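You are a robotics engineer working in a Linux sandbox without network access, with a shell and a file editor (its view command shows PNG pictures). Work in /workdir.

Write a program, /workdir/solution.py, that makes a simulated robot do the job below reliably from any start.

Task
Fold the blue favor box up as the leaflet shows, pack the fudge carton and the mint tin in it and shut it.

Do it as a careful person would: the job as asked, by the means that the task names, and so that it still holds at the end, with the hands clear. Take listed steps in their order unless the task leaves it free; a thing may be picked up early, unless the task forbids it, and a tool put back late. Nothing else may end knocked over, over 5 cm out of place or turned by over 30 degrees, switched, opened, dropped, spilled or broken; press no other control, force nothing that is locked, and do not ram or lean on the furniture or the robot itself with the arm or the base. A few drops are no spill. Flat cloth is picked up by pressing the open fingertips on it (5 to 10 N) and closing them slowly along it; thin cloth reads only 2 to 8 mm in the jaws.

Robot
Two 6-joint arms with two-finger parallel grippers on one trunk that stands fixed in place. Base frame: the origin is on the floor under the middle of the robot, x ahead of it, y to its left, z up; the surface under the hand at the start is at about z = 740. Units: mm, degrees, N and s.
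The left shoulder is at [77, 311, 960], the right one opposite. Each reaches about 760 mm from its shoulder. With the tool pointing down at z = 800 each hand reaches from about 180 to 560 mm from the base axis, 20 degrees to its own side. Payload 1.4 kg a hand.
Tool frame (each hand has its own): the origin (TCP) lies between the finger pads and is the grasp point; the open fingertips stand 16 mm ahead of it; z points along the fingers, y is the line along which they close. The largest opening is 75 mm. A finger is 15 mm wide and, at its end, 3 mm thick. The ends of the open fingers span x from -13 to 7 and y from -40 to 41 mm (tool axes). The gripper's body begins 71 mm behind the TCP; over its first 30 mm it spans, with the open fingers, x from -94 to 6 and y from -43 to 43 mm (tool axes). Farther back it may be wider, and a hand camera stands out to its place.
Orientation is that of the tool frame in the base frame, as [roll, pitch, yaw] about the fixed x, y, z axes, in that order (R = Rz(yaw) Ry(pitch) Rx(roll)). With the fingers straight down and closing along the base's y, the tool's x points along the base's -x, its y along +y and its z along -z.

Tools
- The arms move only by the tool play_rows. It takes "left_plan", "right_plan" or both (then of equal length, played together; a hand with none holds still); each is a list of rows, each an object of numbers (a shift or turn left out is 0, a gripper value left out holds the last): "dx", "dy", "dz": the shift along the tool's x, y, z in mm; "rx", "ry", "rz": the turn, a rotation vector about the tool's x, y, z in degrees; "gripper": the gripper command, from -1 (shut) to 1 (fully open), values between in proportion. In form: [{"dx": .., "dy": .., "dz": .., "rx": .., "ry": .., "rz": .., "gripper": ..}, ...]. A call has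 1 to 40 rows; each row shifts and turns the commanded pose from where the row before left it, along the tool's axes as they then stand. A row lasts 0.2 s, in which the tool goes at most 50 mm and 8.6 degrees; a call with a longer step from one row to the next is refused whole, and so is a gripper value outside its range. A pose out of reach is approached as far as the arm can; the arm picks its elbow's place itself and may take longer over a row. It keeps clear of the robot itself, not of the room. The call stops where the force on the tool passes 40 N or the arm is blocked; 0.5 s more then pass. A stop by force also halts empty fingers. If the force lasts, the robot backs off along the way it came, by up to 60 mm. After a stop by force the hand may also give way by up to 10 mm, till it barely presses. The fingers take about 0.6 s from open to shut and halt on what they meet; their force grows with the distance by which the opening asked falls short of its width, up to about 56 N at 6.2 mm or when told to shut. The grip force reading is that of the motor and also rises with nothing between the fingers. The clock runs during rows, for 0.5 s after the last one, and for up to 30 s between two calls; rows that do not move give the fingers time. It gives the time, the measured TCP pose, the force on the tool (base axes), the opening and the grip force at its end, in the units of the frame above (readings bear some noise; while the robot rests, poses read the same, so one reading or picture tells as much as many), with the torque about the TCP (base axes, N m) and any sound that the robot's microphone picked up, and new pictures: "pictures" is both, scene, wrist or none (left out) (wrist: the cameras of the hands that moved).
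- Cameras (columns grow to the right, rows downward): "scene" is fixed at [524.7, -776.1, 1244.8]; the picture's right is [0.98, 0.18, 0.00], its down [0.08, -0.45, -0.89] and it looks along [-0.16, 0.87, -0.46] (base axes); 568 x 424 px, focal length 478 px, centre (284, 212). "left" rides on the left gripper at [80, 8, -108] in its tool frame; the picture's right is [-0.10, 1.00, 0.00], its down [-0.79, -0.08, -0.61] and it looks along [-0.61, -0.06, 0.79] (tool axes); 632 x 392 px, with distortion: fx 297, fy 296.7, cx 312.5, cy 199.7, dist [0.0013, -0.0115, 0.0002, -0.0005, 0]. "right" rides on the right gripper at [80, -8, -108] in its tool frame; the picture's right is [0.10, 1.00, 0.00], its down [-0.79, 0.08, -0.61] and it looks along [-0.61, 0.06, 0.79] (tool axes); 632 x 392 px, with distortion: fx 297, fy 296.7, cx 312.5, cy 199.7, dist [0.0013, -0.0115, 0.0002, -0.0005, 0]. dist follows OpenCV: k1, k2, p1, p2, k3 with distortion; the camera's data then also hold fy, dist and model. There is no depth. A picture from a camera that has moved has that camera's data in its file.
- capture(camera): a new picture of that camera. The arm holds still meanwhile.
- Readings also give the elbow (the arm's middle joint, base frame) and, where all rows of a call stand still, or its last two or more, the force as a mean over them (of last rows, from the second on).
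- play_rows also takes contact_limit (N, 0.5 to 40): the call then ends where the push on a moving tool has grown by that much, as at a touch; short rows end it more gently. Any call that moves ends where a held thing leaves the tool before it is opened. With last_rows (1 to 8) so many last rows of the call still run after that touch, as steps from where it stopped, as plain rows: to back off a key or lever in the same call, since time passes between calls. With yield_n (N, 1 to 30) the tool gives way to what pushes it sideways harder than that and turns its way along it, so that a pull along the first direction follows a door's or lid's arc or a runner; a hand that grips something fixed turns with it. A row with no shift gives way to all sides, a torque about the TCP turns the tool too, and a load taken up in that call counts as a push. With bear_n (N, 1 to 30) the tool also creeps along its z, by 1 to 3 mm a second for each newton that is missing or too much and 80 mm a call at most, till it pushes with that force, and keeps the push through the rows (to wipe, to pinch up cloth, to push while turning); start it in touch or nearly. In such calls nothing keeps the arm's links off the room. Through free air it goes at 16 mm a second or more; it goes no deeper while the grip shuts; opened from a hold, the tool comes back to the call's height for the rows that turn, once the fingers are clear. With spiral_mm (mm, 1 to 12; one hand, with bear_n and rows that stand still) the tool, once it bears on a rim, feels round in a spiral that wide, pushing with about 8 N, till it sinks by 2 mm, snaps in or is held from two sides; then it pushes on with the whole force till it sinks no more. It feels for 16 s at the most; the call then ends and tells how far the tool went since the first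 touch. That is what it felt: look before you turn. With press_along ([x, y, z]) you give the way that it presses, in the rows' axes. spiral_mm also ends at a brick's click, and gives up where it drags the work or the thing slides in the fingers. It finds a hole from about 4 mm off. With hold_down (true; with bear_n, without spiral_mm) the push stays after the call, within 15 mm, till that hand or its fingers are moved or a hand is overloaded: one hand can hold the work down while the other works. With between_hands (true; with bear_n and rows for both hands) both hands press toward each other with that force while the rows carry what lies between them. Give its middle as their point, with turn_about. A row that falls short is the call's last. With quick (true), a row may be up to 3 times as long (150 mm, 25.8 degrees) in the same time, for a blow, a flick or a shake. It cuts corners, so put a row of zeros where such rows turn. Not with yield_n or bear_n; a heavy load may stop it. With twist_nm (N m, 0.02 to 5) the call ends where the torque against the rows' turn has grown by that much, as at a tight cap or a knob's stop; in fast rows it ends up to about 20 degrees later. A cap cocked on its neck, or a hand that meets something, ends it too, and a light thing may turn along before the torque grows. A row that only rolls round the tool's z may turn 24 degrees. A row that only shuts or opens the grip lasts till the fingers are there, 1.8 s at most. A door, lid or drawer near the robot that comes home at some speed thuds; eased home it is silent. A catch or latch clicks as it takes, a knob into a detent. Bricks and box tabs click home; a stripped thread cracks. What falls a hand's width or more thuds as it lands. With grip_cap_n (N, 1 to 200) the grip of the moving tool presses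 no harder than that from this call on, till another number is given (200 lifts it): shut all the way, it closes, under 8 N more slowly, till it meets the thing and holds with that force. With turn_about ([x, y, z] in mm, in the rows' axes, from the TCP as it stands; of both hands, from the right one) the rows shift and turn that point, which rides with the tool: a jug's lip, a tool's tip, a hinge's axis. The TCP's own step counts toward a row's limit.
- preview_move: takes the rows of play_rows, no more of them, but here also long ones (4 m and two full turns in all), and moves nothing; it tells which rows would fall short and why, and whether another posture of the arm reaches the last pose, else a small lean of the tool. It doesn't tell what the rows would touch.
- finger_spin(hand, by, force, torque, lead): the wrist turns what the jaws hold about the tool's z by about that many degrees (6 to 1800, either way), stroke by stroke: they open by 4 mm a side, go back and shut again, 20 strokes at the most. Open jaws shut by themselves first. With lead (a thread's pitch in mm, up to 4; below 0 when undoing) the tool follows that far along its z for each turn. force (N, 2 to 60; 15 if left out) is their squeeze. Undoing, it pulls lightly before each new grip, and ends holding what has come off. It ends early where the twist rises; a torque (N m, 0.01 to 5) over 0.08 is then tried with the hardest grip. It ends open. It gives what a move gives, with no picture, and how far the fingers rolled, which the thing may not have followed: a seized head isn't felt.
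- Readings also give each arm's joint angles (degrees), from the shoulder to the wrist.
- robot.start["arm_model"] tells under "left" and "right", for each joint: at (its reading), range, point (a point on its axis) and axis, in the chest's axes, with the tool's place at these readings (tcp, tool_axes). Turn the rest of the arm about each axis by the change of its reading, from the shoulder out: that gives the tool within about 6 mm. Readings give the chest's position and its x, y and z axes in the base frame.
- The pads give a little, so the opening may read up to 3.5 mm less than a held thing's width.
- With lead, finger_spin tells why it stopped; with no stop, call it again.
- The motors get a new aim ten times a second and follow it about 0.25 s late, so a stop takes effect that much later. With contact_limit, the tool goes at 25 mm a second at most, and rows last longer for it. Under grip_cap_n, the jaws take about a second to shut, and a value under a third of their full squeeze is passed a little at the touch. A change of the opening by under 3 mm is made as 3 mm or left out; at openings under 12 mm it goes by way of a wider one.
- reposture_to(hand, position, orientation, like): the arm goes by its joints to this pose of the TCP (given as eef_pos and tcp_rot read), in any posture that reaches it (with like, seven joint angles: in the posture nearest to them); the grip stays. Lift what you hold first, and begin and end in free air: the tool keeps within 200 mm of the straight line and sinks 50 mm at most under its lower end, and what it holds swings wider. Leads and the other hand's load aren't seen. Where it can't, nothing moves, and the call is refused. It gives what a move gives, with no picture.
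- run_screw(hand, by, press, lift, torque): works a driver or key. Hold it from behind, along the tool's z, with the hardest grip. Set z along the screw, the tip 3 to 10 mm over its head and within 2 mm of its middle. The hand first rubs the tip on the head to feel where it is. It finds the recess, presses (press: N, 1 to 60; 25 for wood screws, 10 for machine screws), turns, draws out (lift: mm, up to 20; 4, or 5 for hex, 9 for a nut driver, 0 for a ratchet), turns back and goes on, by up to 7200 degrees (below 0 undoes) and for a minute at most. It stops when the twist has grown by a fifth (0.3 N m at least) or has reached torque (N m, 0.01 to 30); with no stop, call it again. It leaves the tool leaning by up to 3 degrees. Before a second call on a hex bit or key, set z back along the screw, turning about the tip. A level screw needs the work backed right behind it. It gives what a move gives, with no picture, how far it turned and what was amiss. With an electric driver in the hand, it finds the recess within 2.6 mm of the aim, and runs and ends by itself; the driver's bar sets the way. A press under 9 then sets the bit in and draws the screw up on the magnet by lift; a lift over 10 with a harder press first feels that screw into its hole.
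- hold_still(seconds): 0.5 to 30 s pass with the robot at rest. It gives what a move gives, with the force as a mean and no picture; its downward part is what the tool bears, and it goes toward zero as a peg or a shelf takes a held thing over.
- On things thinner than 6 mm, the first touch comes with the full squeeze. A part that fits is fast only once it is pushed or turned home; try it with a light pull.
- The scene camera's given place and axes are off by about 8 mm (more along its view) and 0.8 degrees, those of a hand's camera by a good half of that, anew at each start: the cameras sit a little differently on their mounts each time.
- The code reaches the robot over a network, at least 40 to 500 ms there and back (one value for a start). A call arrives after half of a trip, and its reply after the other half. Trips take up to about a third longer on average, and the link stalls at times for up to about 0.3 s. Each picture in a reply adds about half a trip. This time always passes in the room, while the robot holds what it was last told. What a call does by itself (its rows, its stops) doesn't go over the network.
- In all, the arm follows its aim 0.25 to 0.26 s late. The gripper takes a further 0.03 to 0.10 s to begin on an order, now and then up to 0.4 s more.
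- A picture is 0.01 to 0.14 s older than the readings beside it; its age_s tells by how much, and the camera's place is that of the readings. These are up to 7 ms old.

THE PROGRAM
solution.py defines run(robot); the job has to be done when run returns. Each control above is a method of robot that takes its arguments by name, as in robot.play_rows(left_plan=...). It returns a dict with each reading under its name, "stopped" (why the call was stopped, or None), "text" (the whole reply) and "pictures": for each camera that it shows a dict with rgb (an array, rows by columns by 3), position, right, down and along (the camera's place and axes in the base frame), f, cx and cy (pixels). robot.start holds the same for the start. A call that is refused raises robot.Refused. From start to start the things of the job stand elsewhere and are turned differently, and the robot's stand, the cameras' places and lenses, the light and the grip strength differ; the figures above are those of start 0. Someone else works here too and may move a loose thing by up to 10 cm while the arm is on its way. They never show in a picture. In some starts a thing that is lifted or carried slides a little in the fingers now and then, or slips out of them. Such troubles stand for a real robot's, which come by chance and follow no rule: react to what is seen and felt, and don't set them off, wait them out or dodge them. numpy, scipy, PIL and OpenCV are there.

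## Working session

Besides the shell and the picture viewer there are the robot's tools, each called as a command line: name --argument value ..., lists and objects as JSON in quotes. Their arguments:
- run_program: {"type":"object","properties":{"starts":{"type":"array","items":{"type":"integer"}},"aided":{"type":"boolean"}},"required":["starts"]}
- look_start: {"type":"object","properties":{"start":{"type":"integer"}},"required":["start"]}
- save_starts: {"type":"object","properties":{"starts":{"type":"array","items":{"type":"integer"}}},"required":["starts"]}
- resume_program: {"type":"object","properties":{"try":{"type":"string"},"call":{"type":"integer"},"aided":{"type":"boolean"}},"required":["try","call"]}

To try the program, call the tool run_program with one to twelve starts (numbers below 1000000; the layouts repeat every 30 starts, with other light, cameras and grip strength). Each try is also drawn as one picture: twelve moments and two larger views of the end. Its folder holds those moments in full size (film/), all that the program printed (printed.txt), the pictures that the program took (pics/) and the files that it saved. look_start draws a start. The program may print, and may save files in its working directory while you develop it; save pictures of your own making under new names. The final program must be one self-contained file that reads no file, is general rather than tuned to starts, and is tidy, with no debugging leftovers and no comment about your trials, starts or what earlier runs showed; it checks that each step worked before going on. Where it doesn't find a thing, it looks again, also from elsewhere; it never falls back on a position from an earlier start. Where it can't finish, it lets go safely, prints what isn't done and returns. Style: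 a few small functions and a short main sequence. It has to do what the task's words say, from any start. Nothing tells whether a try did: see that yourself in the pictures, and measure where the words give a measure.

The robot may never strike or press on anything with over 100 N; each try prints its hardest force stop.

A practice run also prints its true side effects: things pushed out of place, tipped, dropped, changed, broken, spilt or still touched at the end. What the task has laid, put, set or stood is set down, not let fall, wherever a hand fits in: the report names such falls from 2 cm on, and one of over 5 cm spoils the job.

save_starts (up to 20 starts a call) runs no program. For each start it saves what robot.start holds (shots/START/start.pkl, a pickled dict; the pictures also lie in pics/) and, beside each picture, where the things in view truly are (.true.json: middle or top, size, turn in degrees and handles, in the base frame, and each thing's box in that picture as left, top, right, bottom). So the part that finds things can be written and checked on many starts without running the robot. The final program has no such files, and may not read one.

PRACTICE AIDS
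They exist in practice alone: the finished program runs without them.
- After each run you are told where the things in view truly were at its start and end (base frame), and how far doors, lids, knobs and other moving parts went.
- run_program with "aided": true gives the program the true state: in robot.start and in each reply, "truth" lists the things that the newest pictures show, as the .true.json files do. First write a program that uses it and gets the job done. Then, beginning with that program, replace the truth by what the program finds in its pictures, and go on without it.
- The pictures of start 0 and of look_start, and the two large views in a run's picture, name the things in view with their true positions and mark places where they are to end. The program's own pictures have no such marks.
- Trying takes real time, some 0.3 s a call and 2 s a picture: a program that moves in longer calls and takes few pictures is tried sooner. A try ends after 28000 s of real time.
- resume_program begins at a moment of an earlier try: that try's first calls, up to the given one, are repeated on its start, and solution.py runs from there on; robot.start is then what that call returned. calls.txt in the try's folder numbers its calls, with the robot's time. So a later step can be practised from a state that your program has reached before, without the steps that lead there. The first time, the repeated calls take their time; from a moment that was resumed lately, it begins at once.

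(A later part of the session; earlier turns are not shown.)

run_program --starts '[409,410,411,412,413,414,415,416,417,418]'

```text
start 409: the program ran to its end; ended at 1373 s after 615 calls; force stops 0; side effects: none; picture: runs/131_start409/film.png
truly, at the start (base frame, mm): blue favor box middle [423.0, 166.0, 741.0], turned -88.0 degrees; fudge carton middle [405.0, 365.0, 749.0], turned -106.0 degrees; blue favor box inside top [425.0, 167.0, 743.0], turned -88.0 degrees; mint tin middle [509.0, -180.0, 749.0], turned -142.0 degrees; blue favor box left front ear middle [332.0, 276.0, 741.0], turned to -0.0 degrees (shut 90.0, open 0.0); blue favor box left side middle [420.0, 279.0, 741.0], turned to -0.0 degrees (shut 90.0, open 0.0); blue favor box inner wall middle [279.0, 162.0, 741.0], turned to -0.0 degrees (shut 90.0, open 0.0); blue favor box wall top middle [307.0, 163.0, 741.0], turned to -0.0 degrees (shut 90.0, open 0.0)
truly, at the end (base frame, mm): blue favor box middle [366.0, 53.0, 741.0], turned -173.0 degrees; blue favor box wall top middle [358.0, 111.0, 792.0], turned to 94.1 degrees (shut 90.0, open 0.0); blue favor box front wall middle [358.0, 115.0, 767.0], turned to 89.5 degrees (shut 90.0, open 0.0); blue favor box inner wall middle [359.0, 108.0, 767.0], turned to 85.1 degrees (shut 90.0, open 0.0); blue favor box lid flap middle [359.0, 103.0, 768.0], turned to 85.4 degrees (shut 90.0, open 0.0); blue favor box lid middle [366.0, 46.0, 791.0], turned to 94.3 degrees (shut 90.0, open 0.0); blue favor box left side middle [451.0, 64.0, 767.0], turned to 91.0 degrees (shut 90.0, open 0.0); blue favor box right side middle [280.0, 43.0, 767.0], turned to 89.8 degrees (shut 90.0, open 0.0); blue favor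 box back wall middle [373.0, -9.0, 767.0], turned to 87.7 degrees (shut 90.0, open 0.0)
truly, parts that move: blue favor box left front ear turns from 90 (shut) to 0 (open) degrees: -0 at the start, -29.7 to 148.2 on the way, 89.6 at the end; blue favor box left side turns from 90 (shut) to 0 (open) degrees: -0 at the start, -0 to 147.2 on the way, 91 at the end; blue favor box inner wall turns from 90 (shut) to 0 (open) degrees: -0 at the start, -0.4 to 107.3 on the way, 85.1 at the end; blue favor box wall top turns from 90 (shut) to 0 (open) degrees: -0 at the start, -0 to 98.5 on the way, 94.1 at the end; blue favor box front wall turns from 90 (shut) to 0 (open) degrees: -0 at the start, -0.4 to 90.5 on the way, 89.5 at the end; blue favor box right side turns from 90 (shut) to 0 (open) degrees: -0 at the start, -0 to 156.9 on the way, 89.8 at the end; blue favor box right front ear turns from 90 (shut) to 0 (open) degrees: -0 at the start, -63 to 150.2 on the way, 89.6 at the end; blue favor box back wall turns from 90 (shut) to 0 (open) degrees: -0 at the start, -5.6 to 90.5 on the way, 87.7 at the end
The box is folded, packed and shut.

start 410: the program ran to its end; ended at 1498 s after 619 calls; force stops 0; side effects: none; picture: runs/131_start410/film.png
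truly, at the start (base frame, mm): blue favor box middle [388.0, -5.0, 741.0], turned -120.0 degrees; fudge carton middle [573.0, 102.0, 749.0], turned 73.0 degrees; blue favor box inside top [389.0, -5.0, 743.0], turned -120.0 degrees; mint tin middle [283.0, -232.0, 749.0], turned 17.0 degrees; blue favor box right side middle [331.0, -102.0, 741.0], turned to -0.0 degrees (shut 90.0, open 0.0); blue favor box right front ear middle [256.0, -58.0, 741.0], turned to -0.0 degrees (shut 90.0, open 0.0); blue favor box right back ear middle [407.0, -145.0, 741.0], turned to 0.0 degrees (shut 90.0, open 0.0); blue favor box right lid wing middle [486.0, -178.0, 741.0], turned to 0.0 degrees (shut 90.0, open 0.0); blue favor box front wall middle [312.0, 39.0, 741.0], turned to -0.0 degrees (shut 90.0, open 0.0); blue favor box back wall middle [463.0, -48.0, 741.0], turned to -0.0 degrees (shut 90.0, open 0.0); blue favor box wall top middle [287.0, 54.0, 741.0], turned to -0.0 degrees (shut 90.0, open 0.0); blue favor box inner wall middle [263.0, 68.0, 741.0], turned to -0.0 degrees (shut 90.0, open 0.0); blue favor box lid middle [534.0, -89.0, 741.0], turned to -0.0 degrees (shut 90.0, open 0.0); blue favor box left side middle [444.0, 92.0, 741.0], turned to -0.0 degrees (shut 90.0, open 0.0); blue favor box left front ear middle [368.0, 136.0, 741.0], turned to -0.0 degrees (shut 90.0, open 0.0); blue favor box left back ear middle [519.0, 49.0, 741.0], turned to 0.0 degrees (shut 90.0, open 0.0)
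truly, at the end (base frame, mm): blue favor box wall top middle [351.0, 111.0, 792.0], turned to 92.8 degrees (shut 90.0, open 0.0); blue favor box front wall middle [351.0, 115.0, 767.0], turned to 89.5 degrees (shut 90.0, open 0.0); blue favor box inner wall middle [352.0, 108.0, 767.0], turned to 86.4 degrees (shut 90.0, open 0.0); blue favor box lid flap middle [352.0, 103.0, 768.0], turned to 85.8 degrees (shut 90.0, open 0.0); blue favor box back wall middle [368.0, -9.0, 767.0], turned to 87.6 degrees (shut 90.0, open 0.0); blue favor box lid middle [360.0, 46.0, 791.0], turned to 93.9 degrees (shut 90.0, open 0.0); blue favor box left lid wing middle [441.0, 60.0, 772.0], turned to 91.1 degrees (shut 90.0, open 0.0); blue favor box left side middle [444.0, 65.0, 767.0], turned to 90.9 degrees (shut 90.0, open 0.0); blue favor box right lid wing middle [280.0, 38.0, 772.0], turned to 94.0 degrees (shut 90.0, open 0.0); blue favor box right side middle [273.0, 42.0, 767.0], turned to 89.7 degrees (shut 90.0, open 0.0)
truly, parts that move: blue favor box right side turns from 90 (shut) to 0 (open) degrees: -0 at the start, -0 to 150.3 on the way, 89.7 at the end; blue favor box right front ear turns from 90 (shut) to 0 (open) degrees: -0 at the start, -42.3 to 150.1 on the way, 89.6 at the end; blue favor box right back ear turns from 90 (shut) to 0 (open) degrees: 0 at the start, -42.2 to 148.6 on the way, 89.5 at the end; blue favor box right lid wing turns from 90 (shut) to 0 (open) degrees: 0 at the start, 0 to 159.8 on the way, 94 at the end; blue favor box front wall turns from 90 (shut) to 0 (open) degrees: -0 at the start, -0 to 90.5 on the way, 89.5 at the end; blue favor box back wall turns from 90 (shut) to 0 (open) degrees: -0 at the start, -5 to 90.5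 on the way, 87.6 at the end; blue favor box wall top turns from 90 (shut) to 0 (open) degrees: -0 at the start, -0 to 98.6 on the way, 92.8 at the end; blue favor box inner wall turns from 90 (shut) to 0 (open) degrees: -0 at the start, -0.9 to 110.9 on the way, 86.4 at the end
Trouble while trying to pack the fudge carton: the fudge carton is not in the left hand
The box is folded, packed and shut.

start 411: the program ran to its end; ended at 1385 s after 581 calls; force stops 0; side effects: none; picture: runs/131_start411/film.png
truly, at the start (base frame, mm): blue favor box middle [372.0, -105.0, 741.0], turned 16.0 degrees; fudge carton middle [462.0, 191.0, 749.0], turned 29.0 degrees; blue favor box inside top [372.0, -104.0, 743.0], turned 16.0 degrees; mint tin middle [380.0, -440.0, 749.0], turned -63.0 degrees; blue favor box left front ear middle [289.0, -220.0, 741.0], turned to -0.0 degrees (shut 90.0, open 0.0); blue favor box wall top middle [404.0, -217.0, 741.0], turned to -0.0 degrees (shut 90.0, open 0.0); blue favor box front wall middle [397.0, -189.0, 741.0], turned to -0.0 degrees (shut 90.0, open 0.0); blue favor box inner wall middle [412.0, -244.0, 741.0], turned to -0.0 degrees (shut 90.0, open 0.0); blue favor box left side middle [265.0, -136.0, 741.0], turned to -0.0 degrees (shut 90.0, open 0.0); blue favor box left back ear middle [241.0, -53.0, 741.0], turned to 0.0 degrees (shut 90.0, open 0.0); blue favor box right front ear middle [504.0, -158.0, 741.0], turned to -0.0 degrees (shut 90.0, open 0.0); blue favor box back wall middle [348.0, -21.0, 741.0], turned to -0.0 degrees (shut 90.0, open 0.0); blue favor box right side middle [480.0, -74.0, 741.0], turned to -0.0 degrees (shut 90.0, open 0.0); blue favor box lid flap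 middle [304.0, 132.0, 741.0], turned to 0.0 degrees (shut 90.0, open 0.0); blue favor box right back ear middle [456.0, 9.0, 741.0], turned to 0.0 degrees (shut 90.0, open 0.0); blue favor box left lid wing middle [228.0, 32.0, 741.0], turned to 0.0 degrees (shut 90.0, open 0.0)
truly, at the end (base frame, mm): blue favor box wall top middle [353.0, 108.0, 793.0], turned to 83.3 degrees (shut 90.0, open 0.0); blue favor box front wall middle [353.0, 111.0, 767.0], turned to 89.5 degrees (shut 90.0, open 0.0); blue favor box inner wall middle [353.0, 104.0, 768.0], turned to 95.9 degrees (shut 90.0, open 0.0); blue favor box lid flap middle [354.0, 100.0, 769.0], turned to 86.3 degrees (shut 90.0, open 0.0); blue favor box back wall middle [368.0, -12.0, 767.0], turned to 87.6 degrees (shut 90.0, open 0.0); blue favor box lid middle [361.0, 43.0, 791.0], turned to 93.4 degrees (shut 90.0, open 0.0); blue favor box left lid wing middle [442.0, 56.0, 773.0], turned to 89.8 degrees (shut 90.0, open 0.0); blue favor box left side middle [446.0, 61.0, 767.0], turned to 91.1 degrees (shut 90.0, open 0.0); blue favor box right lid wing middle [281.0, 35.0, 773.0], turned to 94.9 degrees (shut 90.0, open 0.0); blue favor box right side middle [274.0, 39.0, 767.0], turned to 89.4 degrees (shut 90.0, open 0.0); leaflet middle [742.0, -211.0, 873.0], turned -82.0 degrees
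truly, parts that move: blue favor box left front ear turns from 90 (shut) to 0 (open) degrees: -0 at the start, -31.9 to 150 on the way, 89.6 at the end; blue favor box wall top turns from 90 (shut) to 0 (open) degrees: -0 at the start, -0 to 98.5 on the way, 83.3 at the end; blue favor box front wall turns from 90 (shut) to 0 (open) degrees: -0 at the start, -0.1 to 90.6 on the way, 89.5 at the end; blue favor box inner wall turns from 90 (shut) to 0 (open) degrees: -0 at the start, -1.6 to 111.6 on the way, 95.9 at the end; blue favor box left side turns from 90 (shut) to 0 (open) degrees: -0 at the start, -0 to 147.7 on the way, 91.1 at the end; blue favor box left back ear turns from 90 (shut) to 0 (open) degrees: 0 at the start, -31.8 to 148.2 on the way, 89.5 at the end; blue favor box right front ear turns from 90 (shut) to 0 (open) degrees: -0 at the start, -29.6 to 150 on the way, 89.6 at the end; blue favor box back wall turns from 90 (shut) to 0 (open) degrees: -0 at the start, -4 to 90.5 on the way, 87.6 at the end
Trouble while trying to fold the lid flap: the panel slipped off the finger
The box is folded, packed and shut.

start 412: the program ran to its end; ended at 1258 s after 560 calls; force stops 0; side effects: none; picture: runs/131_start412/film.png
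truly, at the start (base frame, mm): blue favor box middle [394.0, -85.0, 741.0], turned 134.0 degrees; fudge carton middle [442.0, 228.0, 749.0], turned 127.0 degrees; blue favor box inside top [393.0, -86.0, 743.0], turned 134.0 degrees; mint tin middle [461.0, -410.0, 749.0], turned 97.0 degrees; blue favor box right side middle [316.0, -4.0, 741.0], turned to -0.0 degrees (shut 90.0, open 0.0); blue favor box right front ear middle [379.0, 56.0, 741.0], turned to -0.0 degrees (shut 90.0, open 0.0); blue favor box right back ear middle [254.0, -65.0, 741.0], turned to 0.0 degrees (shut 90.0, open 0.0); blue favor box left lid wing middle [341.0, -277.0, 741.0], turned to 0.0 degrees (shut 90.0, open 0.0); blue favor box lid middle [273.0, -203.0, 741.0], turned to -0.0 degrees (shut 90.0, open 0.0); blue favor box lid flap middle [217.0, -257.0, 741.0], turned to 0.0 degrees (shut 90.0, open 0.0); blue favor box left back ear middle [410.0, -226.0, 741.0], turned to 0.0 degrees (shut 90.0, open 0.0); blue favor box back wall middle [331.0, -146.0, 741.0], turned to -0.0 degrees (shut 90.0, open 0.0); blue favor box right lid wing middle [201.0, -133.0, 741.0], turned to 0.0 degrees (shut 90.0, open 0.0); blue favor box front wall middle [457.0, -24.0, 741.0], turned to -0.0 degrees (shut 90.0, open 0.0); blue favor box wall top middle [478.0, -4.0, 741.0], turned to -0.0 degrees (shut 90.0, open 0.0); blue favor box inner wall middle [498.0, 16.0, 741.0], turned to -0.0 degrees (shut 90.0, open 0.0)
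truly, at the end (base frame, mm): blue favor box middle [374.0, 42.0, 741.0], turned -171.0 degrees; blue favor box wall top middle [364.0, 100.0, 793.0], turned to 85.8 degrees (shut 90.0, open 0.0); blue favor box front wall middle [364.0, 103.0, 767.0], turned to 89.5 degrees (shut 90.0, open 0.0); blue favor box inner wall middle [365.0, 96.0, 768.0], turned to 93.4 degrees (shut 90.0, open 0.0); blue favor box lid flap middle [366.0, 91.0, 768.0], turned to 85.6 degrees (shut 90.0, open 0.0); blue favor box back wall middle [384.0, -20.0, 767.0], turned to 87.6 degrees (shut 90.0, open 0.0); blue favor box lid middle [375.0, 35.0, 791.0], turned to 94.1 degrees (shut 90.0, open 0.0); blue favor box left lid wing middle [455.0, 50.0, 772.0], turned to 92.0 degrees (shut 90.0, open 0.0); blue favor box left side middle [459.0, 56.0, 767.0], turned to 91.1 degrees (shut 90.0, open 0.0); blue favor box right lid wing middle [294.0, 24.0, 772.0], turned to 91.0 degrees (shut 90.0, open 0.0); blue favor box right side middle [289.0, 28.0, 767.0], turned to 90.2 degrees (shut 90.0, open 0.0); leaflet middle [797.0, -203.0, 873.0], turned -102.0 degrees
truly, parts that move: blue favor box right side turns from 90 (shut) to 0 (open) degrees: -0 at the start, -0 to 157.3 on the way, 90.2 at the end; blue favor box right front ear turns from 90 (shut) to 0 (open) degrees: -0 at the start, -63.9 to 149.9 on the way, 89.6 at the end; blue favor box right back ear turns from 90 (shut) to 0 (open) degrees: 0 at the start, -66.5 to 148.7 on the way, 89.5 at the end; blue favor box left lid wing turns from 90 (shut) to 0 (open) degrees: 0 at the start, 0 to 156.2 on the way, 92 at the end; blue favor box lid turns from 90 (shut) to 0 (open) degrees: -0 at the start, -0.1 to 94.1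 on the way, 94.1 at the end; blue favor box lid flap turns from 90 (shut) to 0 (open) degrees: 0 at the start, 0 to 100 on the way, 85.6 at the end; blue favor box left back ear turns from 90 (shut) to 0 (open) degrees: 0 at the start, -46.4 to 148.4 on the way, 89.5 at the end; blue favor box back wall turns from 90 (shut) to 0 (open) degrees: -0 at the start, -3.8 to 90.5 on the way, 87.6 at the end
The box is folded, packed and shut.

start 413: the program ran to its end; ended at 1350 s after 586 calls; force stops 0; side effects: none; picture: runs/131_start413/film.png
truly, at the start (base frame, mm): blue favor box middle [421.0, -100.0, 741.0], turned -95.0 degrees; fudge carton middle [422.0, 177.0, 749.0], turned -165.0 degrees; blue favor box inside top [423.0, -100.0, 743.0], turned -95.0 degrees; mint tin middle [344.0, -394.0, 749.0], turned -97.0 degrees; blue favor box right side middle [411.0, -212.0, 741.0], turned to -0.0 degrees (shut 90.0, open 0.0); blue favor box left front ear middle [344.0, 20.0, 741.0], turned to -0.0 degrees (shut 90.0, open 0.0); blue favor box right front ear middle [324.0, -203.0, 741.0], turned to -0.0 degrees (shut 90.0, open 0.0); blue favor box inner wall middle [277.0, -87.0, 741.0], turned to -0.0 degrees (shut 90.0, open 0.0); blue favor box wall top middle [306.0, -89.0, 741.0], turned to -0.0 degrees (shut 90.0, open 0.0); blue favor box front wall middle [334.0, -92.0, 741.0], turned to -0.0 degrees (shut 90.0, open 0.0); blue favor box right back ear middle [497.0, -219.0, 741.0], turned to 0.0 degrees (shut 90.0, open 0.0); blue favor box left side middle [431.0, 12.0, 741.0], turned to -0.0 degrees (shut 90.0, open 0.0); blue favor box back wall middle [508.0, -108.0, 741.0], turned to -0.0 degrees (shut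 90.0, open 0.0); blue favor box right lid wing middle [583.0, -216.0, 741.0], turned to 0.0 degrees (shut 90.0, open 0.0); blue favor box left back ear middle [518.0, 4.0, 741.0], turned to 0.0 degrees (shut 90.0, open 0.0); blue favor box lid middle [590.0, -115.0, 741.0], turned to -0.0 degrees (shut 90.0, open 0.0)
truly, at the end (base frame, mm): blue favor box wall top middle [357.0, 104.0, 792.0], turned to 93.5 degrees (shut 90.0, open 0.0); blue favor box front wall middle [356.0, 108.0, 767.0], turned to 89.5 degrees (shut 90.0, open 0.0); blue favor box back wall middle [376.0, -15.0, 767.0], turned to 87.6 degrees (shut 90.0, open 0.0); blue favor box inner wall middle [357.0, 101.0, 767.0], turned to 85.7 degrees (shut 90.0, open 0.0); blue favor box lid flap middle [358.0, 96.0, 768.0], turned to 85.5 degrees (shut 90.0, open 0.0); blue favor box lid middle [367.0, 40.0, 791.0], turned to 94.2 degrees (shut 90.0, open 0.0); blue favor box left side middle [451.0, 60.0, 767.0], turned to 91.1 degrees (shut 90.0, open 0.0); blue favor box right lid wing middle [287.0, 29.0, 772.0], turned to 93.2 degrees (shut 90.0, open 0.0); blue favor box right side middle [280.0, 33.0, 767.0], turned to 89.8 degrees (shut 90.0, open 0.0)
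truly, parts that move: blue favor box right side turns from 90 (shut) to 0 (open) degrees: -0 at the start, -0 to 155.2 on the way, 89.8 at the end; blue favor box left front ear turns from 90 (shut) to 0 (open) degrees: -0 at the start, -37.7 to 150.6 on the way, 89.6 at the end; blue favor box right front ear turns from 90 (shut) to 0 (open) degrees: -0 at the start, -58.9 to 149.8 on the way, 89.6 at the end; blue favor box inner wall turns from 90 (shut) to 0 (open) degrees: -0 at the start, -1 to 110.3 on the way, 85.7 at the end; blue favor box wall top turns from 90 (shut) to 0 (open) degrees: -0 at the start, -0 to 98.5 on the way, 93.5 at the end; blue favor box front wall turns from 90 (shut) to 0 (open) degrees: -0 at the start, -0 to 90.6 on the way, 89.5 at the end; blue favor box right back ear turns from 90 (shut) to 0 (open) degrees: 0 at the start, -58.9 to 148.1 on the way, 89.5 at the end; blue favor box left side turns from 90 (shut) to 0 (open) degrees: -0 at the start, -0 to 149.1 on the way, 91.1 at the end
The box is folded, packed and shut.

start 414: the program ran to its end; ended at 1323 s after 613 calls; force stops 1, the hardest at 40 N; side effects: none; picture: runs/131_start414/film.png
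truly, at the start (base frame, mm): blue favor box middle [419.0, -89.0, 741.0], turned -107.0 degrees; fudge carton middle [453.0, 126.0, 749.0], turned 150.0 degrees; blue favor box inside top [421.0, -89.0, 743.0], turned -107.0 degrees; mint tin middle [429.0, -415.0, 749.0], turned 37.0 degrees; blue favor box inner wall middle [281.0, -46.0, 741.0], turned to -0.0 degrees (shut 90.0, open 0.0); blue favor box wall top middle [308.0, -54.0, 741.0], turned to -0.0 degrees (shut 90.0, open 0.0); blue favor box left front ear middle [369.0, 44.0, 741.0], turned to -0.0 degrees (shut 90.0, open 0.0); blue favor box front wall middle [336.0, -63.0, 741.0], turned to -0.0 degrees (shut 90.0, open 0.0); blue favor box right side middle [386.0, -196.0, 741.0], turned to -0.0 degrees (shut 90.0, open 0.0); blue favor box right front ear middle [302.0, -170.0, 741.0], turned to -0.0 degrees (shut 90.0, open 0.0); blue favor box right back ear middle [469.0, -221.0, 741.0], turned to 0.0 degrees (shut 90.0, open 0.0); blue favor box left side middle [452.0, 18.0, 741.0], turned to -0.0 degrees (shut 90.0, open 0.0); blue favor box right lid wing middle [554.0, -236.0, 741.0], turned to 0.0 degrees (shut 90.0, open 0.0); blue favor box back wall middle [502.0, -115.0, 741.0], turned to -0.0 degrees (shut 90.0, open 0.0); blue favor box left back ear middle [535.0, -8.0, 741.0], turned to 0.0 degrees (shut 90.0, open 0.0); blue favor box lid middle [581.0, -139.0, 741.0], turned to -0.0 degrees (shut 90.0, open 0.0)
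truly, at the end (base frame, mm): blue favor box middle [362.0, 42.0, 741.0], turned -173.0 degrees; blue favor box wall top middle [354.0, 100.0, 792.0], turned to 92.5 degrees (shut 90.0, open 0.0); blue favor box front wall middle [354.0, 103.0, 767.0], turned to 89.5 degrees (shut 90.0, open 0.0); blue favor box inner wall middle [355.0, 96.0, 767.0], turned to 86.7 degrees (shut 90.0, open 0.0); blue favor box lid flap middle [355.0, 91.0, 768.0], turned to 85.4 degrees (shut 90.0, open 0.0); blue favor box back wall middle [369.0, -21.0, 767.0], turned to 87.6 degrees (shut 90.0, open 0.0); blue favor box lid middle [362.0, 35.0, 791.0], turned to 94.3 degrees (shut 90.0, open 0.0); blue favor box left side middle [447.0, 52.0, 767.0], turned to 91.0 degrees (shut 90.0, open 0.0); blue favor box right lid wing middle [281.0, 27.0, 772.0], turned to 92.1 degrees (shut 90.0, open 0.0); blue favor box right side middle [276.0, 31.0, 767.0], turned to 89.6 degrees (shut 90.0, open 0.0)
truly, parts that move: blue favor box inner wall turns from 90 (shut) to 0 (open) degrees: -0 at the start, -0.7 to 112 on the way, 86.7 at the end; blue favor box wall top turns from 90 (shut) to 0 (open) degrees: -0 at the start, -0 to 98.5 on the way, 92.5 at the end; blue favor box left front ear turns from 90 (shut) to 0 (open) degrees: -0 at the start, -42.1 to 150 on the way, 89.6 at the end; blue favor box front wall turns from 90 (shut) to 0 (open) degrees: -0 at the start, -0.1 to 90.6 on the way, 89.5 at the end; blue favor box right side turns from 90 (shut) to 0 (open) degrees: -0 at the start, -0 to 156.6 on the way, 89.6 at the end; blue favor box right front ear turns from 90 (shut) to 0 (open) degrees: -0 at the start, -63.5 to 150.4 on the way, 89.6 at the end; blue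 favor box right back ear turns from 90 (shut) to 0 (open) degrees: 0 at the start, -63.6 to 149 on the way, 89.5 at the end; blue favor box left side turns from 90 (shut) to 0 (open) degrees: -0 at the start, -0 to 150.3 on the way, 91 at the end
Trouble while trying to fold the back wall: stopped in row 3 (left hand): the force on the tool passed its limit at 40 N (the readings are from after the stop); the commanded pose is now the measured one
The box is folded, packed and shut.

start 415: the program ran to its end; ended at 1320 s after 623 calls; force stops 0; side effects: none; picture: runs/131_start415/film.png
truly, at the start (base frame, mm): blue favor box middle [318.0, -47.0, 741.0], turned -67.0 degrees; fudge carton middle [383.0, 246.0, 749.0], turned -106.0 degrees; blue favor box inside top [320.0, -47.0, 743.0], turned -67.0 degrees; mint tin middle [549.0, -161.0, 749.0], turned 174.0 degrees; blue favor box left back ear middle [356.0, 89.0, 741.0], turned to 0.0 degrees (shut 90.0, open 0.0); blue favor box left lid wing middle [439.0, 112.0, 741.0], turned to 0.0 degrees (shut 90.0, open 0.0); blue favor box left side middle [275.0, 56.0, 741.0], turned to -0.0 degrees (shut 90.0, open 0.0); blue favor box back wall middle [399.0, -14.0, 741.0], turned to -0.0 degrees (shut 90.0, open 0.0); blue favor box lid middle [475.0, 18.0, 741.0], turned to -0.0 degrees (shut 90.0, open 0.0); blue favor box left front ear middle [195.0, 23.0, 741.0], turned to -0.0 degrees (shut 90.0, open 0.0); blue favor box lid flap middle [546.0, 47.0, 741.0], turned to -0.0 degrees (shut 90.0, open 0.0); blue favor box front wall middle [238.0, -81.0, 741.0], turned to -0.0 degrees (shut 90.0, open 0.0); blue favor box right lid wing middle [516.0, -74.0, 741.0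], turned to 0.0 degrees (shut 90.0, open 0.0); blue favor box wall top middle [211.0, -92.0, 741.0], turned to -0.0 degrees (shut 90.0, open 0.0); blue favor box right back ear middle [441.0, -117.0, 741.0], turned to 0.0 degrees (shut 90.0, open 0.0); blue favor box inner wall middle [185.0, -103.0, 741.0], turned to -0.0 degrees (shut 90.0, open 0.0)
truly, at the end (base frame, mm): blue favor box wall top middle [344.0, 107.0, 792.0], turned to 93.0 degrees (shut 90.0, open 0.0); blue favor box front wall middle [344.0, 110.0, 767.0], turned to 89.5 degrees (shut 90.0, open 0.0); blue favor box inner wall middle [345.0, 103.0, 767.0], turned to 86.2 degrees (shut 90.0, open 0.0); blue favor box lid flap middle [346.0, 99.0, 766.0], turned to 84.7 degrees (shut 90.0, open 0.0); blue favor box back wall middle [361.0, -13.0, 767.0], turned to 87.7 degrees (shut 90.0, open 0.0); blue favor box lid middle [354.0, 42.0, 790.0], turned to 95.0 degrees (shut 90.0, open 0.0); blue favor box left lid wing middle [433.0, 55.0, 771.0], turned to 94.6 degrees (shut 90.0, open 0.0); blue favor box left side middle [438.0, 61.0, 767.0], turned to 91.2 degrees (shut 90.0, open 0.0); blue favor box right lid wing middle [274.0, 33.0, 771.0], turned to 95.3 degrees (shut 90.0, open 0.0); blue favor box right side middle [267.0, 37.0, 767.0], turned to 90.6 degrees (shut 90.0, open 0.0); leaflet middle [758.0, -222.0, 873.0], turned -99.0 degrees
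truly, parts that move: blue favor box left back ear turns from 90 (shut) to 0 (open) degrees: 0 at the start, -65.4 to 147.5 on the way, 89.5 at the end; blue favor box left lid wing turns from 90 (shut) to 0 (open) degrees: 0 at the start, 0 to 159.8 on the way, 94.6 at the end; blue favor box left side turns from 90 (shut) to 0 (open) degrees: -0 at the start, -0 to 156.9 on the way, 91.2 at the end; blue favor box back wall turns from 90 (shut) to 0 (open) degrees: -0 at the start, -4.5 to 90.5 on the way, 87.7 at the end; blue favor box lid turns from 90 (shut) to 0 (open) degrees: -0 at the start, -0.1 to 95 on the way, 95 at the end; blue favor box left front ear turns from 90 (shut) to 0 (open) degrees: -0 at the start, -63 to 149.8 on the way, 89.6 at the end; blue favor box lid flap turns from 90 (shut) to 0 (open) degrees: -0 at the start, -0 to 110.7 on the way, 84.7 at the end; blue favor box front wall turns from 90 (shut) to 0 (open) degrees: -0 at the start, -0 to 90.6 on the way, 89.5 at the end
The box is folded, packed and shut.

start 416: the program ran to its end; ended at 1429 s after 606 calls; force stops 0; side effects: none; picture: runs/131_start416/film.png
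truly, at the start (base frame, mm): blue favor box middle [516.0, -263.0, 741.0], turned 38.0 degrees; fudge carton middle [521.0, 154.0, 749.0], turned -57.0 degrees; blue favor box inside top [515.0, -262.0, 743.0], turned 38.0 degrees; mint tin middle [454.0, -521.0, 749.0], turned 0.0 degrees; blue favor box left front ear middle [481.0, -401.0, 741.0], turned to -0.0 degrees (shut 90.0, open 0.0); blue favor box left side middle [428.0, -332.0, 741.0], turned to -0.0 degrees (shut 90.0, open 0.0); blue favor box left back ear middle [374.0, -264.0, 741.0], turned to 0.0 degrees (shut 90.0, open 0.0)
truly, at the end (base frame, mm): blue favor box wall top middle [360.0, 108.0, 793.0], turned to 89.4 degrees (shut 90.0, open 0.0); blue favor box front wall middle [360.0, 111.0, 767.0], turned to 89.4 degrees (shut 90.0, open 0.0); blue favor box lid flap middle [361.0, 99.0, 771.0], turned to 86.8 degrees (shut 90.0, open 0.0); blue favor box inner wall middle [361.0, 104.0, 767.0], turned to 89.8 degrees (shut 90.0, open 0.0); blue favor box back wall middle [376.0, -13.0, 767.0], turned to 87.5 degrees (shut 90.0, open 0.0); blue favor box lid middle [368.0, 43.0, 792.0], turned to 92.9 degrees (shut 90.0, open 0.0); blue favor box left side middle [454.0, 61.0, 767.0], turned to 89.4 degrees (shut 90.0, open 0.0); blue favor box right lid wing middle [288.0, 35.0, 773.0], turned to 92.1 degrees (shut 90.0, open 0.0); blue favor box right side middle [282.0, 39.0, 767.0], turned to 89.4 degrees (shut 90.0, open 0.0)
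truly, parts that move: blue favor box left front ear turns from 90 (shut) to 0 (open) degrees: -0 at the start, -32.9 to 150.8 on the way, 89.6 at the end; blue favor box left side turns from 90 (shut) to 0 (open) degrees: -0 at the start, -0 to 147.9 on the way, 89.4 at the end; blue favor box left back ear turns from 90 (shut) to 0 (open) degrees: 0 at the start, -32.8 to 140.4 on the way, 89.4 at the end; blue favor box lid turns from 90 (shut) to 0 (open) degrees: -0 at the start, -0.2 to 92.9 on the way, 92.9 at the end; blue favor box left lid wing turns from 90 (shut) to 0 (open) degrees: 0 at the start, 0 to 158.6 on the way, 94.1 at the end; blue favor box lid flap turns from 90 (shut) to 0 (open) degrees: 0 at the start, 0 to 115 on the way, 86.8 at the end; blue favor box back wall turns from 90 (shut) to 0 (open) degrees: -0 at the start, -6.3 to 90.5 on the way, 87.5 at the end; blue favor box right lid wing turns from 90 (shut) to 0 (open) degrees: 0 at the start, 0 to 155 on the way, 92.1 at the end
Trouble while trying to pack the fudge carton: the fudge carton is not where it was
Trouble while trying to pack the fudge carton: the fudge carton is not in the left hand
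The box is folded, packed and shut.

start 417: the program ran to its end; ended at 1349 s after 598 calls; force stops 0; side effects: none; picture: runs/131_start417/film.png
truly, at the start (base frame, mm): blue favor box middle [508.0, -181.0, 741.0], turned -14.0 degrees; fudge carton middle [382.0, 238.0, 749.0], turned 67.0 degrees; blue favor box inside top [509.0, -179.0, 743.0], turned -14.0 degrees; mint tin middle [406.0, -452.0, 749.0], turned 121.0 degrees; blue favor box left front ear middle [379.0, -239.0, 741.0], turned to -0.0 degrees (shut 90.0, open 0.0); blue favor box left side middle [399.0, -154.0, 741.0], turned to -0.0 degrees (shut 90.0, open 0.0); blue favor box wall top middle [481.0, -293.0, 741.0], turned to -0.0 degrees (shut 90.0, open 0.0); blue favor box front wall middle [487.0, -265.0, 741.0], turned to -0.0 degrees (shut 90.0, open 0.0); blue favor box inner wall middle [474.0, -321.0, 741.0], turned to -0.0 degrees (shut 90.0, open 0.0); blue favor box left back ear middle [420.0, -70.0, 741.0], turned to 0.0 degrees (shut 90.0, open 0.0); blue favor box back wall middle [529.0, -96.0, 741.0], turned to -0.0 degrees (shut 90.0, open 0.0); blue favor box right front ear middle [596.0, -292.0, 741.0], turned to -0.0 degrees (shut 90.0, open 0.0); blue favor box left lid wing middle [451.0, 10.0, 741.0], turned to 0.0 degrees (shut 90.0, open 0.0); blue favor box right side middle [617.0, -207.0, 741.0], turned to -0.0 degrees (shut 90.0, open 0.0); blue favor box lid middle [548.0, -16.0, 741.0], turned to -0.0 degrees (shut 90.0, open 0.0); blue favor box right back ear middle [637.0, -123.0, 741.0], turned to 0.0 degrees (shut 90.0, open 0.0)
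truly, at the end (base frame, mm): blue favor box wall top middle [355.0, 103.0, 793.0], turned to 84.4 degrees (shut 90.0, open 0.0); blue favor box front wall middle [355.0, 106.0, 767.0], turned to 89.5 degrees (shut 90.0, open 0.0); blue favor box inner wall middle [356.0, 99.0, 768.0], turned to 94.7 degrees (shut 90.0, open 0.0); blue favor box lid flap middle [357.0, 95.0, 769.0], turned to 86.0 degrees (shut 90.0, open 0.0); blue favor box back wall middle [373.0, -17.0, 767.0], turned to 87.6 degrees (shut 90.0, open 0.0); blue favor box lid middle [365.0, 38.0, 791.0], turned to 93.7 degrees (shut 90.0, open 0.0); blue favor box left lid wing middle [445.0, 52.0, 772.0], turned to 92.2 degrees (shut 90.0, open 0.0); blue favor box left side middle [449.0, 58.0, 767.0], turned to 89.9 degrees (shut 90.0, open 0.0); blue favor box right lid wing middle [284.0, 29.0, 773.0], turned to 91.4 degrees (shut 90.0, open 0.0); blue favor box right side middle [278.0, 33.0, 767.0], turned to 89.5 degrees (shut 90.0, open 0.0)
truly, parts that move: blue favor box left front ear turns from 90 (shut) to 0 (open) degrees: -0 at the start, -62.4 to 150.2 on the way, 89.6 at the end; blue favor box left side turns from 90 (shut) to 0 (open) degrees: -0 at the start, -0 to 156.5 on the way, 89.9 at the end; blue favor box wall top turns from 90 (shut) to 0 (open) degrees: -0 at the start, -0 to 98.7 on the way, 84.4 at the end; blue favor box front wall turns from 90 (shut) to 0 (open) degrees: -0 at the start, -0 to 90.5 on the way, 89.5 at the end; blue favor box inner wall turns from 90 (shut) to 0 (open) degrees: -0 at the start, -1.2 to 112 on the way, 94.7 at the end; blue favor box left back ear turns from 90 (shut) to 0 (open) degrees: 0 at the start, -63.7 to 148.3 on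 the way, 89.5 at the end; blue favor box back wall turns from 90 (shut) to 0 (open) degrees: -0 at the start, -3.2 to 90.5 on the way, 87.6 at the end; blue favor box right front ear turns from 90 (shut) to 0 (open) degrees: -0 at the start, -36.6 to 150.2 on the way, 89.6 at the end
Trouble while trying to set the fudge carton aside: the fudge carton is not in the left hand
The box is folded, packed and shut.

start 418: the program ran to its end; ended at 1445 s after 609 calls; force stops 0; side effects: none; picture: runs/131_start418/film.png
truly, at the start (base frame, mm): blue favor box middle [442.0, 2.0, 741.0], turned 127.0 degrees; fudge carton middle [284.0, 235.0, 749.0], turned 10.0 degrees; blue favor box inside top [441.0, 1.0, 743.0], turned 127.0 degrees; mint tin middle [287.0, -307.0, 749.0], turned 6.0 degrees; blue favor box left lid wing middle [366.0, -182.0, 741.0], turned to 0.0 degrees (shut 90.0, open 0.0); blue favor box lid middle [307.0, -101.0, 741.0], turned to -0.0 degrees (shut 90.0, open 0.0); blue favor box left back ear middle [441.0, -140.0, 741.0], turned to 0.0 degrees (shut 90.0, open 0.0); blue favor box lid flap middle [246.0, -147.0, 741.0], turned to 0.0 degrees (shut 90.0, open 0.0); blue favor box back wall middle [373.0, -51.0, 741.0], turned to -0.0 degrees (shut 90.0, open 0.0); blue favor box right back ear middle [305.0, 39.0, 741.0], turned to 0.0 degrees (shut 90.0, open 0.0); blue favor box right lid wing middle [244.0, -22.0, 741.0], turned to 0.0 degrees (shut 90.0, open 0.0); blue favor box right side middle [374.0, 91.0, 741.0], turned to -0.0 degrees (shut 90.0, open 0.0); blue favor box left side middle [510.0, -87.0, 741.0], turned to -0.0 degrees (shut 90.0, open 0.0); blue favor box right front ear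 middle [444.0, 144.0, 741.0], turned to -0.0 degrees (shut 90.0, open 0.0); blue favor box left front ear middle [580.0, -34.0, 741.0], turned to -0.0 degrees (shut 90.0, open 0.0); blue favor box front wall middle [512.0, 55.0, 741.0], turned to -0.0 degrees (shut 90.0, open 0.0)
truly, at the end (base frame, mm): blue favor box middle [372.0, 42.0, 741.0], turned -172.0 degrees; blue favor box wall top middle [363.0, 100.0, 793.0], turned to 84.3 degrees (shut 90.0, open 0.0); blue favor box front wall middle [363.0, 104.0, 767.0], turned to 89.5 degrees (shut 90.0, open 0.0); blue favor box inner wall middle [364.0, 97.0, 768.0], turned to 94.8 degrees (shut 90.0, open 0.0); blue favor box lid flap middle [365.0, 92.0, 767.0], turned to 85.4 degrees (shut 90.0, open 0.0); blue favor box back wall middle [380.0, -20.0, 767.0], turned to 87.6 degrees (shut 90.0, open 0.0); blue favor box lid middle [373.0, 35.0, 790.0], turned to 94.4 degrees (shut 90.0, open 0.0); blue favor box left side middle [457.0, 54.0, 767.0], turned to 91.1 degrees (shut 90.0, open 0.0); blue favor box right lid wing middle [292.0, 26.0, 772.0], turned to 91.5 degrees (shut 90.0, open 0.0); blue favor box right side middle [286.0, 30.0, 767.0], turned to 90.0 degrees (shut 90.0, open 0.0); leaflet middle [770.0, -30.0, 873.0], turned -94.0 degrees
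truly, parts that move: blue favor box left lid wing turns from 90 (shut) to 0 (open) degrees: 0 at the start, 0 to 156.4 on the way, 92.6 at the end; blue favor box lid turns from 90 (shut) to 0 (open) degrees: -0 at the start, -0.2 to 94.4 on the way, 94.4 at the end; blue favor box left back ear turns from 90 (shut) to 0 (open) degrees: 0 at the start, -29.6 to 148.1 on the way, 89.5 at the end; blue favor box lid flap turns from 90 (shut) to 0 (open) degrees: 0 at the start, 0 to 106.3 on the way, 85.4 at the end; blue favor box back wall turns from 90 (shut) to 0 (open) degrees: -0 at the start, -3.8 to 90.5 on the way, 87.6 at the end; blue favor box right back ear turns from 90 (shut) to 0 (open) degrees: 0 at the start, -48.7 to 148.8 on the way, 89.5 at the end; blue favor box right lid wing turns from 90 (shut) to 0 (open) degrees: 0 at the start, 0 to 154.4 on the way, 91.5 at the end; blue favor box right side turns from 90 (shut) to 0 (open) degrees: -0 at the start, -0 to 152.2 on the way, 90 at the end
Trouble while trying to set the fudge carton aside: the fudge carton is not in the left hand
Trouble while trying to fold the right side: the panel slipped off the finger
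The box is folded, packed and shut.
```

```bash
cd /workdir; cmp solution.py clean_v3.py && echo same; ls runs | tail -12; ls runs/131_start409 runs/131_start409/film; for d in runs/131_*; do echo $d; cat $d/printed.txt; done
```

```text
same
130_start317
130_start318
131_start409
131_start410
131_start411
131_start412
131_start413
131_start414
131_start415
131_start416
131_start417
131_start418
runs/131_start409:
calls.txt
film
film.png
pics
printed.txt
solution.py

runs/131_start409/film:
00_0s.png
01_37s.png
02_86s.png
03_131s.png
04_219s.png
05_304s.png
06_472s.png
07_657s.png
08_819s.png
09_961s.png
10_1185s.png
11_1373s.png
runs/131_start409
The box is folded, packed and shut.
runs/131_start410
Trouble while trying to pack the fudge carton: the fudge carton is not in the left hand
The box is folded, packed and shut.
runs/131_start411
Trouble while trying to fold the lid flap: the panel slipped off the finger
The box is folded, packed and shut.
runs/131_start412
The box is folded, packed and shut.
runs/131_start413
The box is folded, packed and shut.
runs/131_start414
Trouble while trying to fold the back wall: stopped in row 3 (left hand): the force on the tool passed its limit at 40 N (the readings are from after the stop); the commanded pose is now the measured one
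The box is folded, packed and shut.
runs/131_start415
The box is folded, packed and shut.
runs/131_start416
Trouble while trying to pack the fudge carton: the fudge carton is not where it was
Trouble while trying to pack the fudge carton: the fudge carton is not in the left hand
The box is folded, packed and shut.
runs/131_start417
Trouble while trying to set the fudge carton aside: the fudge carton is not in the left hand
The box is folded, packed and shut.
runs/131_start418
Trouble while trying to set the fudge carton aside: the fudge carton is not in the left hand
Trouble while trying to fold the right side: the panel slipped off the finger
The box is folded, packed and shut.
```

View /workdir/runs/131_start410/film.png

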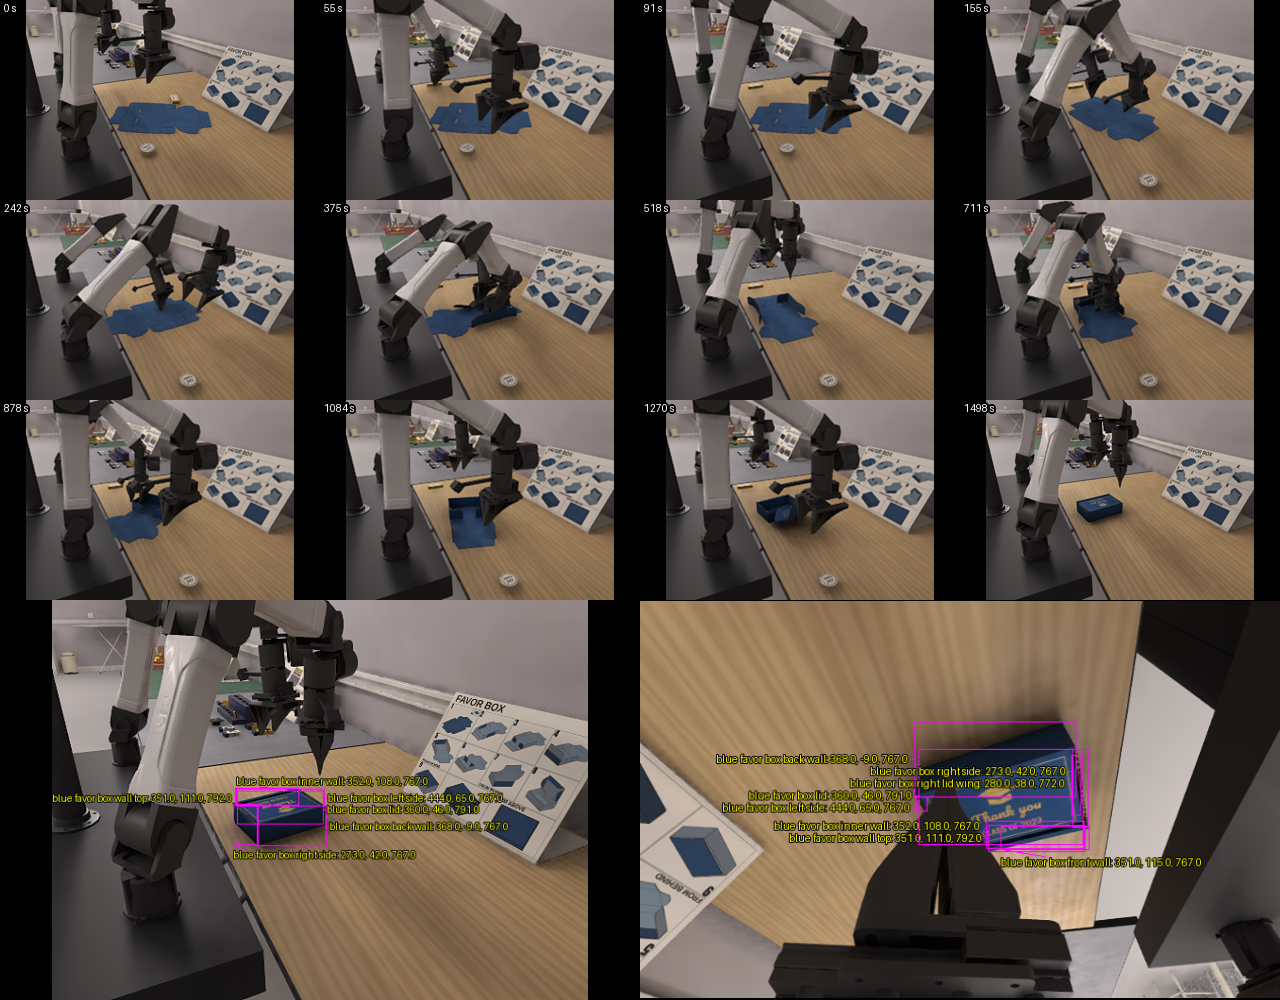

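```bash
cd /workdir; cat mont.py; ls runs/131_start410/pics | grep png | tail -22; tail -60 runs/131_start410/calls.txt | cut -c1-150
```

```text
import sys
from PIL import Image, ImageDraw
run,cols,sc=sys.argv[1],int(sys.argv[2]),float(sys.argv[3])
ims=[]
for n in sys.argv[4:]:
    im=Image.open(f'runs/{run}/pics/{n}.png' if '/' not in n else f'runs/{run}/{n}.png').convert('RGB'); im=im.resize((int(im.width*sc),int(im.height*sc))); ImageDraw.Draw(im).text((4,4),n,fill=(255,0,0)); ims.append(im)
W,H=max(i.width for i in ims),max(i.height for i in ims)
o=Image.new('RGB',(cols*W,-(-len(ims)//cols)*H))
for i,im in enumerate(ims): o.paste(im,((i%cols)*W,(i//cols)*H))
o.save('/tmp/m.png')
604_left.png
612_left.png
612_right.png
614_left.png
614_right.png
616_left.png
616_right.png
618_left.png
618_right.png
620_left.png
620_right.png
623_right.png
633_right.png
640_left.png
640_right.png
642_left.png
642_right.png
644_left.png
644_right.png
647_left.png
683_left.png
683_right.png
560 1357.4 s play_rows
561 1358.4 s play_rows
562 1360.6 s play_rows
563 1361.9 s play_rows
564 1364.5 s play_rows
565 1367.6 s play_rows
566 1368.7 s play_rows
567 1373.0 s play_rows
568 1375.7 s play_rows
569 1377.8 s play_rows
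570 1380.5 s play_rows
571 1381.5 s play_rows
572 1384.5 s play_rows
573 1385.8 s play_rows
574 1387.2 s play_rows
575 1388.9 s play_rows
576 1391.6 s play_rows
577 1394.6 s play_rows
578 1395.7 s play_rows
579 1397.9 s play_rows
580 1399.0 s play_rows
581 1401.4 s play_rows
582 1402.4 s play_rows
583 1411.5 s play_rows
584 1412.6 s play_rows
585 1417.2 s play_rows
586 1420.0 s play_rows
587 1421.3 s play_rows
588 1423.5 s play_rows
589 1428.0 s play_rows
590 1431.0 s play_rows
591 1433.2 s play_rows
592 1435.5 s play_rows
593 1436.7 s play_rows
594 1438.0 s play_rows
595 1441.9 s play_rows
596 1443.8 s play_rows
597 1446.0 s play_rows
598 1447.3 s play_rows
599 1448.5 s play_rows
600 1452.2 s play_rows
601 1453.5 s play_rows
602 1455.7 s play_rows
603 1458.8 s play_rows
604 1460.6 s play_rows
605 1461.9 s play_rows
606 1463.6 s play_rows
607 1465.2 s play_rows
608 1466.9 s play_rows
609 1468.5 s play_rows
610 1470.5 s play_rows
611 1471.8 s play_rows
612 1474.2 s play_rows
613 1476.7 s play_rows
614 1478.7 s play_rows
615 1487.6 s hold_still
616 1490.2 s play_rows
617 1493.3 s play_rows
618 1496.6 s play_rows
619 1497.6 s play_rows
```

```bash
cd /workdir; cat > ends.py <<'EOF'
import sys, glob, os
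from PIL import Image, ImageDraw
dirs = sys.argv[1:]
rows=[]
for d in dirs:
    pics = sorted(glob.glob(d+'/pics/*_left.png'))
    # last: final survey; the one before: hover in lower_lid; before: survey with the box open
    names = [pics[-3], pics[-1]]
    ims=[Image.open(n).convert('RGB').resize((474,294)) for n in names]
    last = sorted(glob.glob(d+'/film/*.png'))[-1]
    ims.append(Image.open(last).convert('RGB').resize((394,294)))
    for im,n in zip(ims,names+[last]): ImageDraw.Draw(im).text((4,4),n[5:],fill=(255,0,0))
    rows.append(ims)
o=Image.new('RGB',(474*2+394,294*len(rows)))
for r,ims in enumerate(rows):
    for c,im in enumerate(ims): o.paste(im,(474*c,294*r))
o.save(os.environ.get('OUT','/tmp/m.png'))
EOF
OUT=/tmp/e1.png python3 ends.py runs/131_start409 runs/131_start41[0-3]; OUT=/tmp/e2.png python3 ends.py runs/131_start41[4-8]
```

```text
(no output)
```

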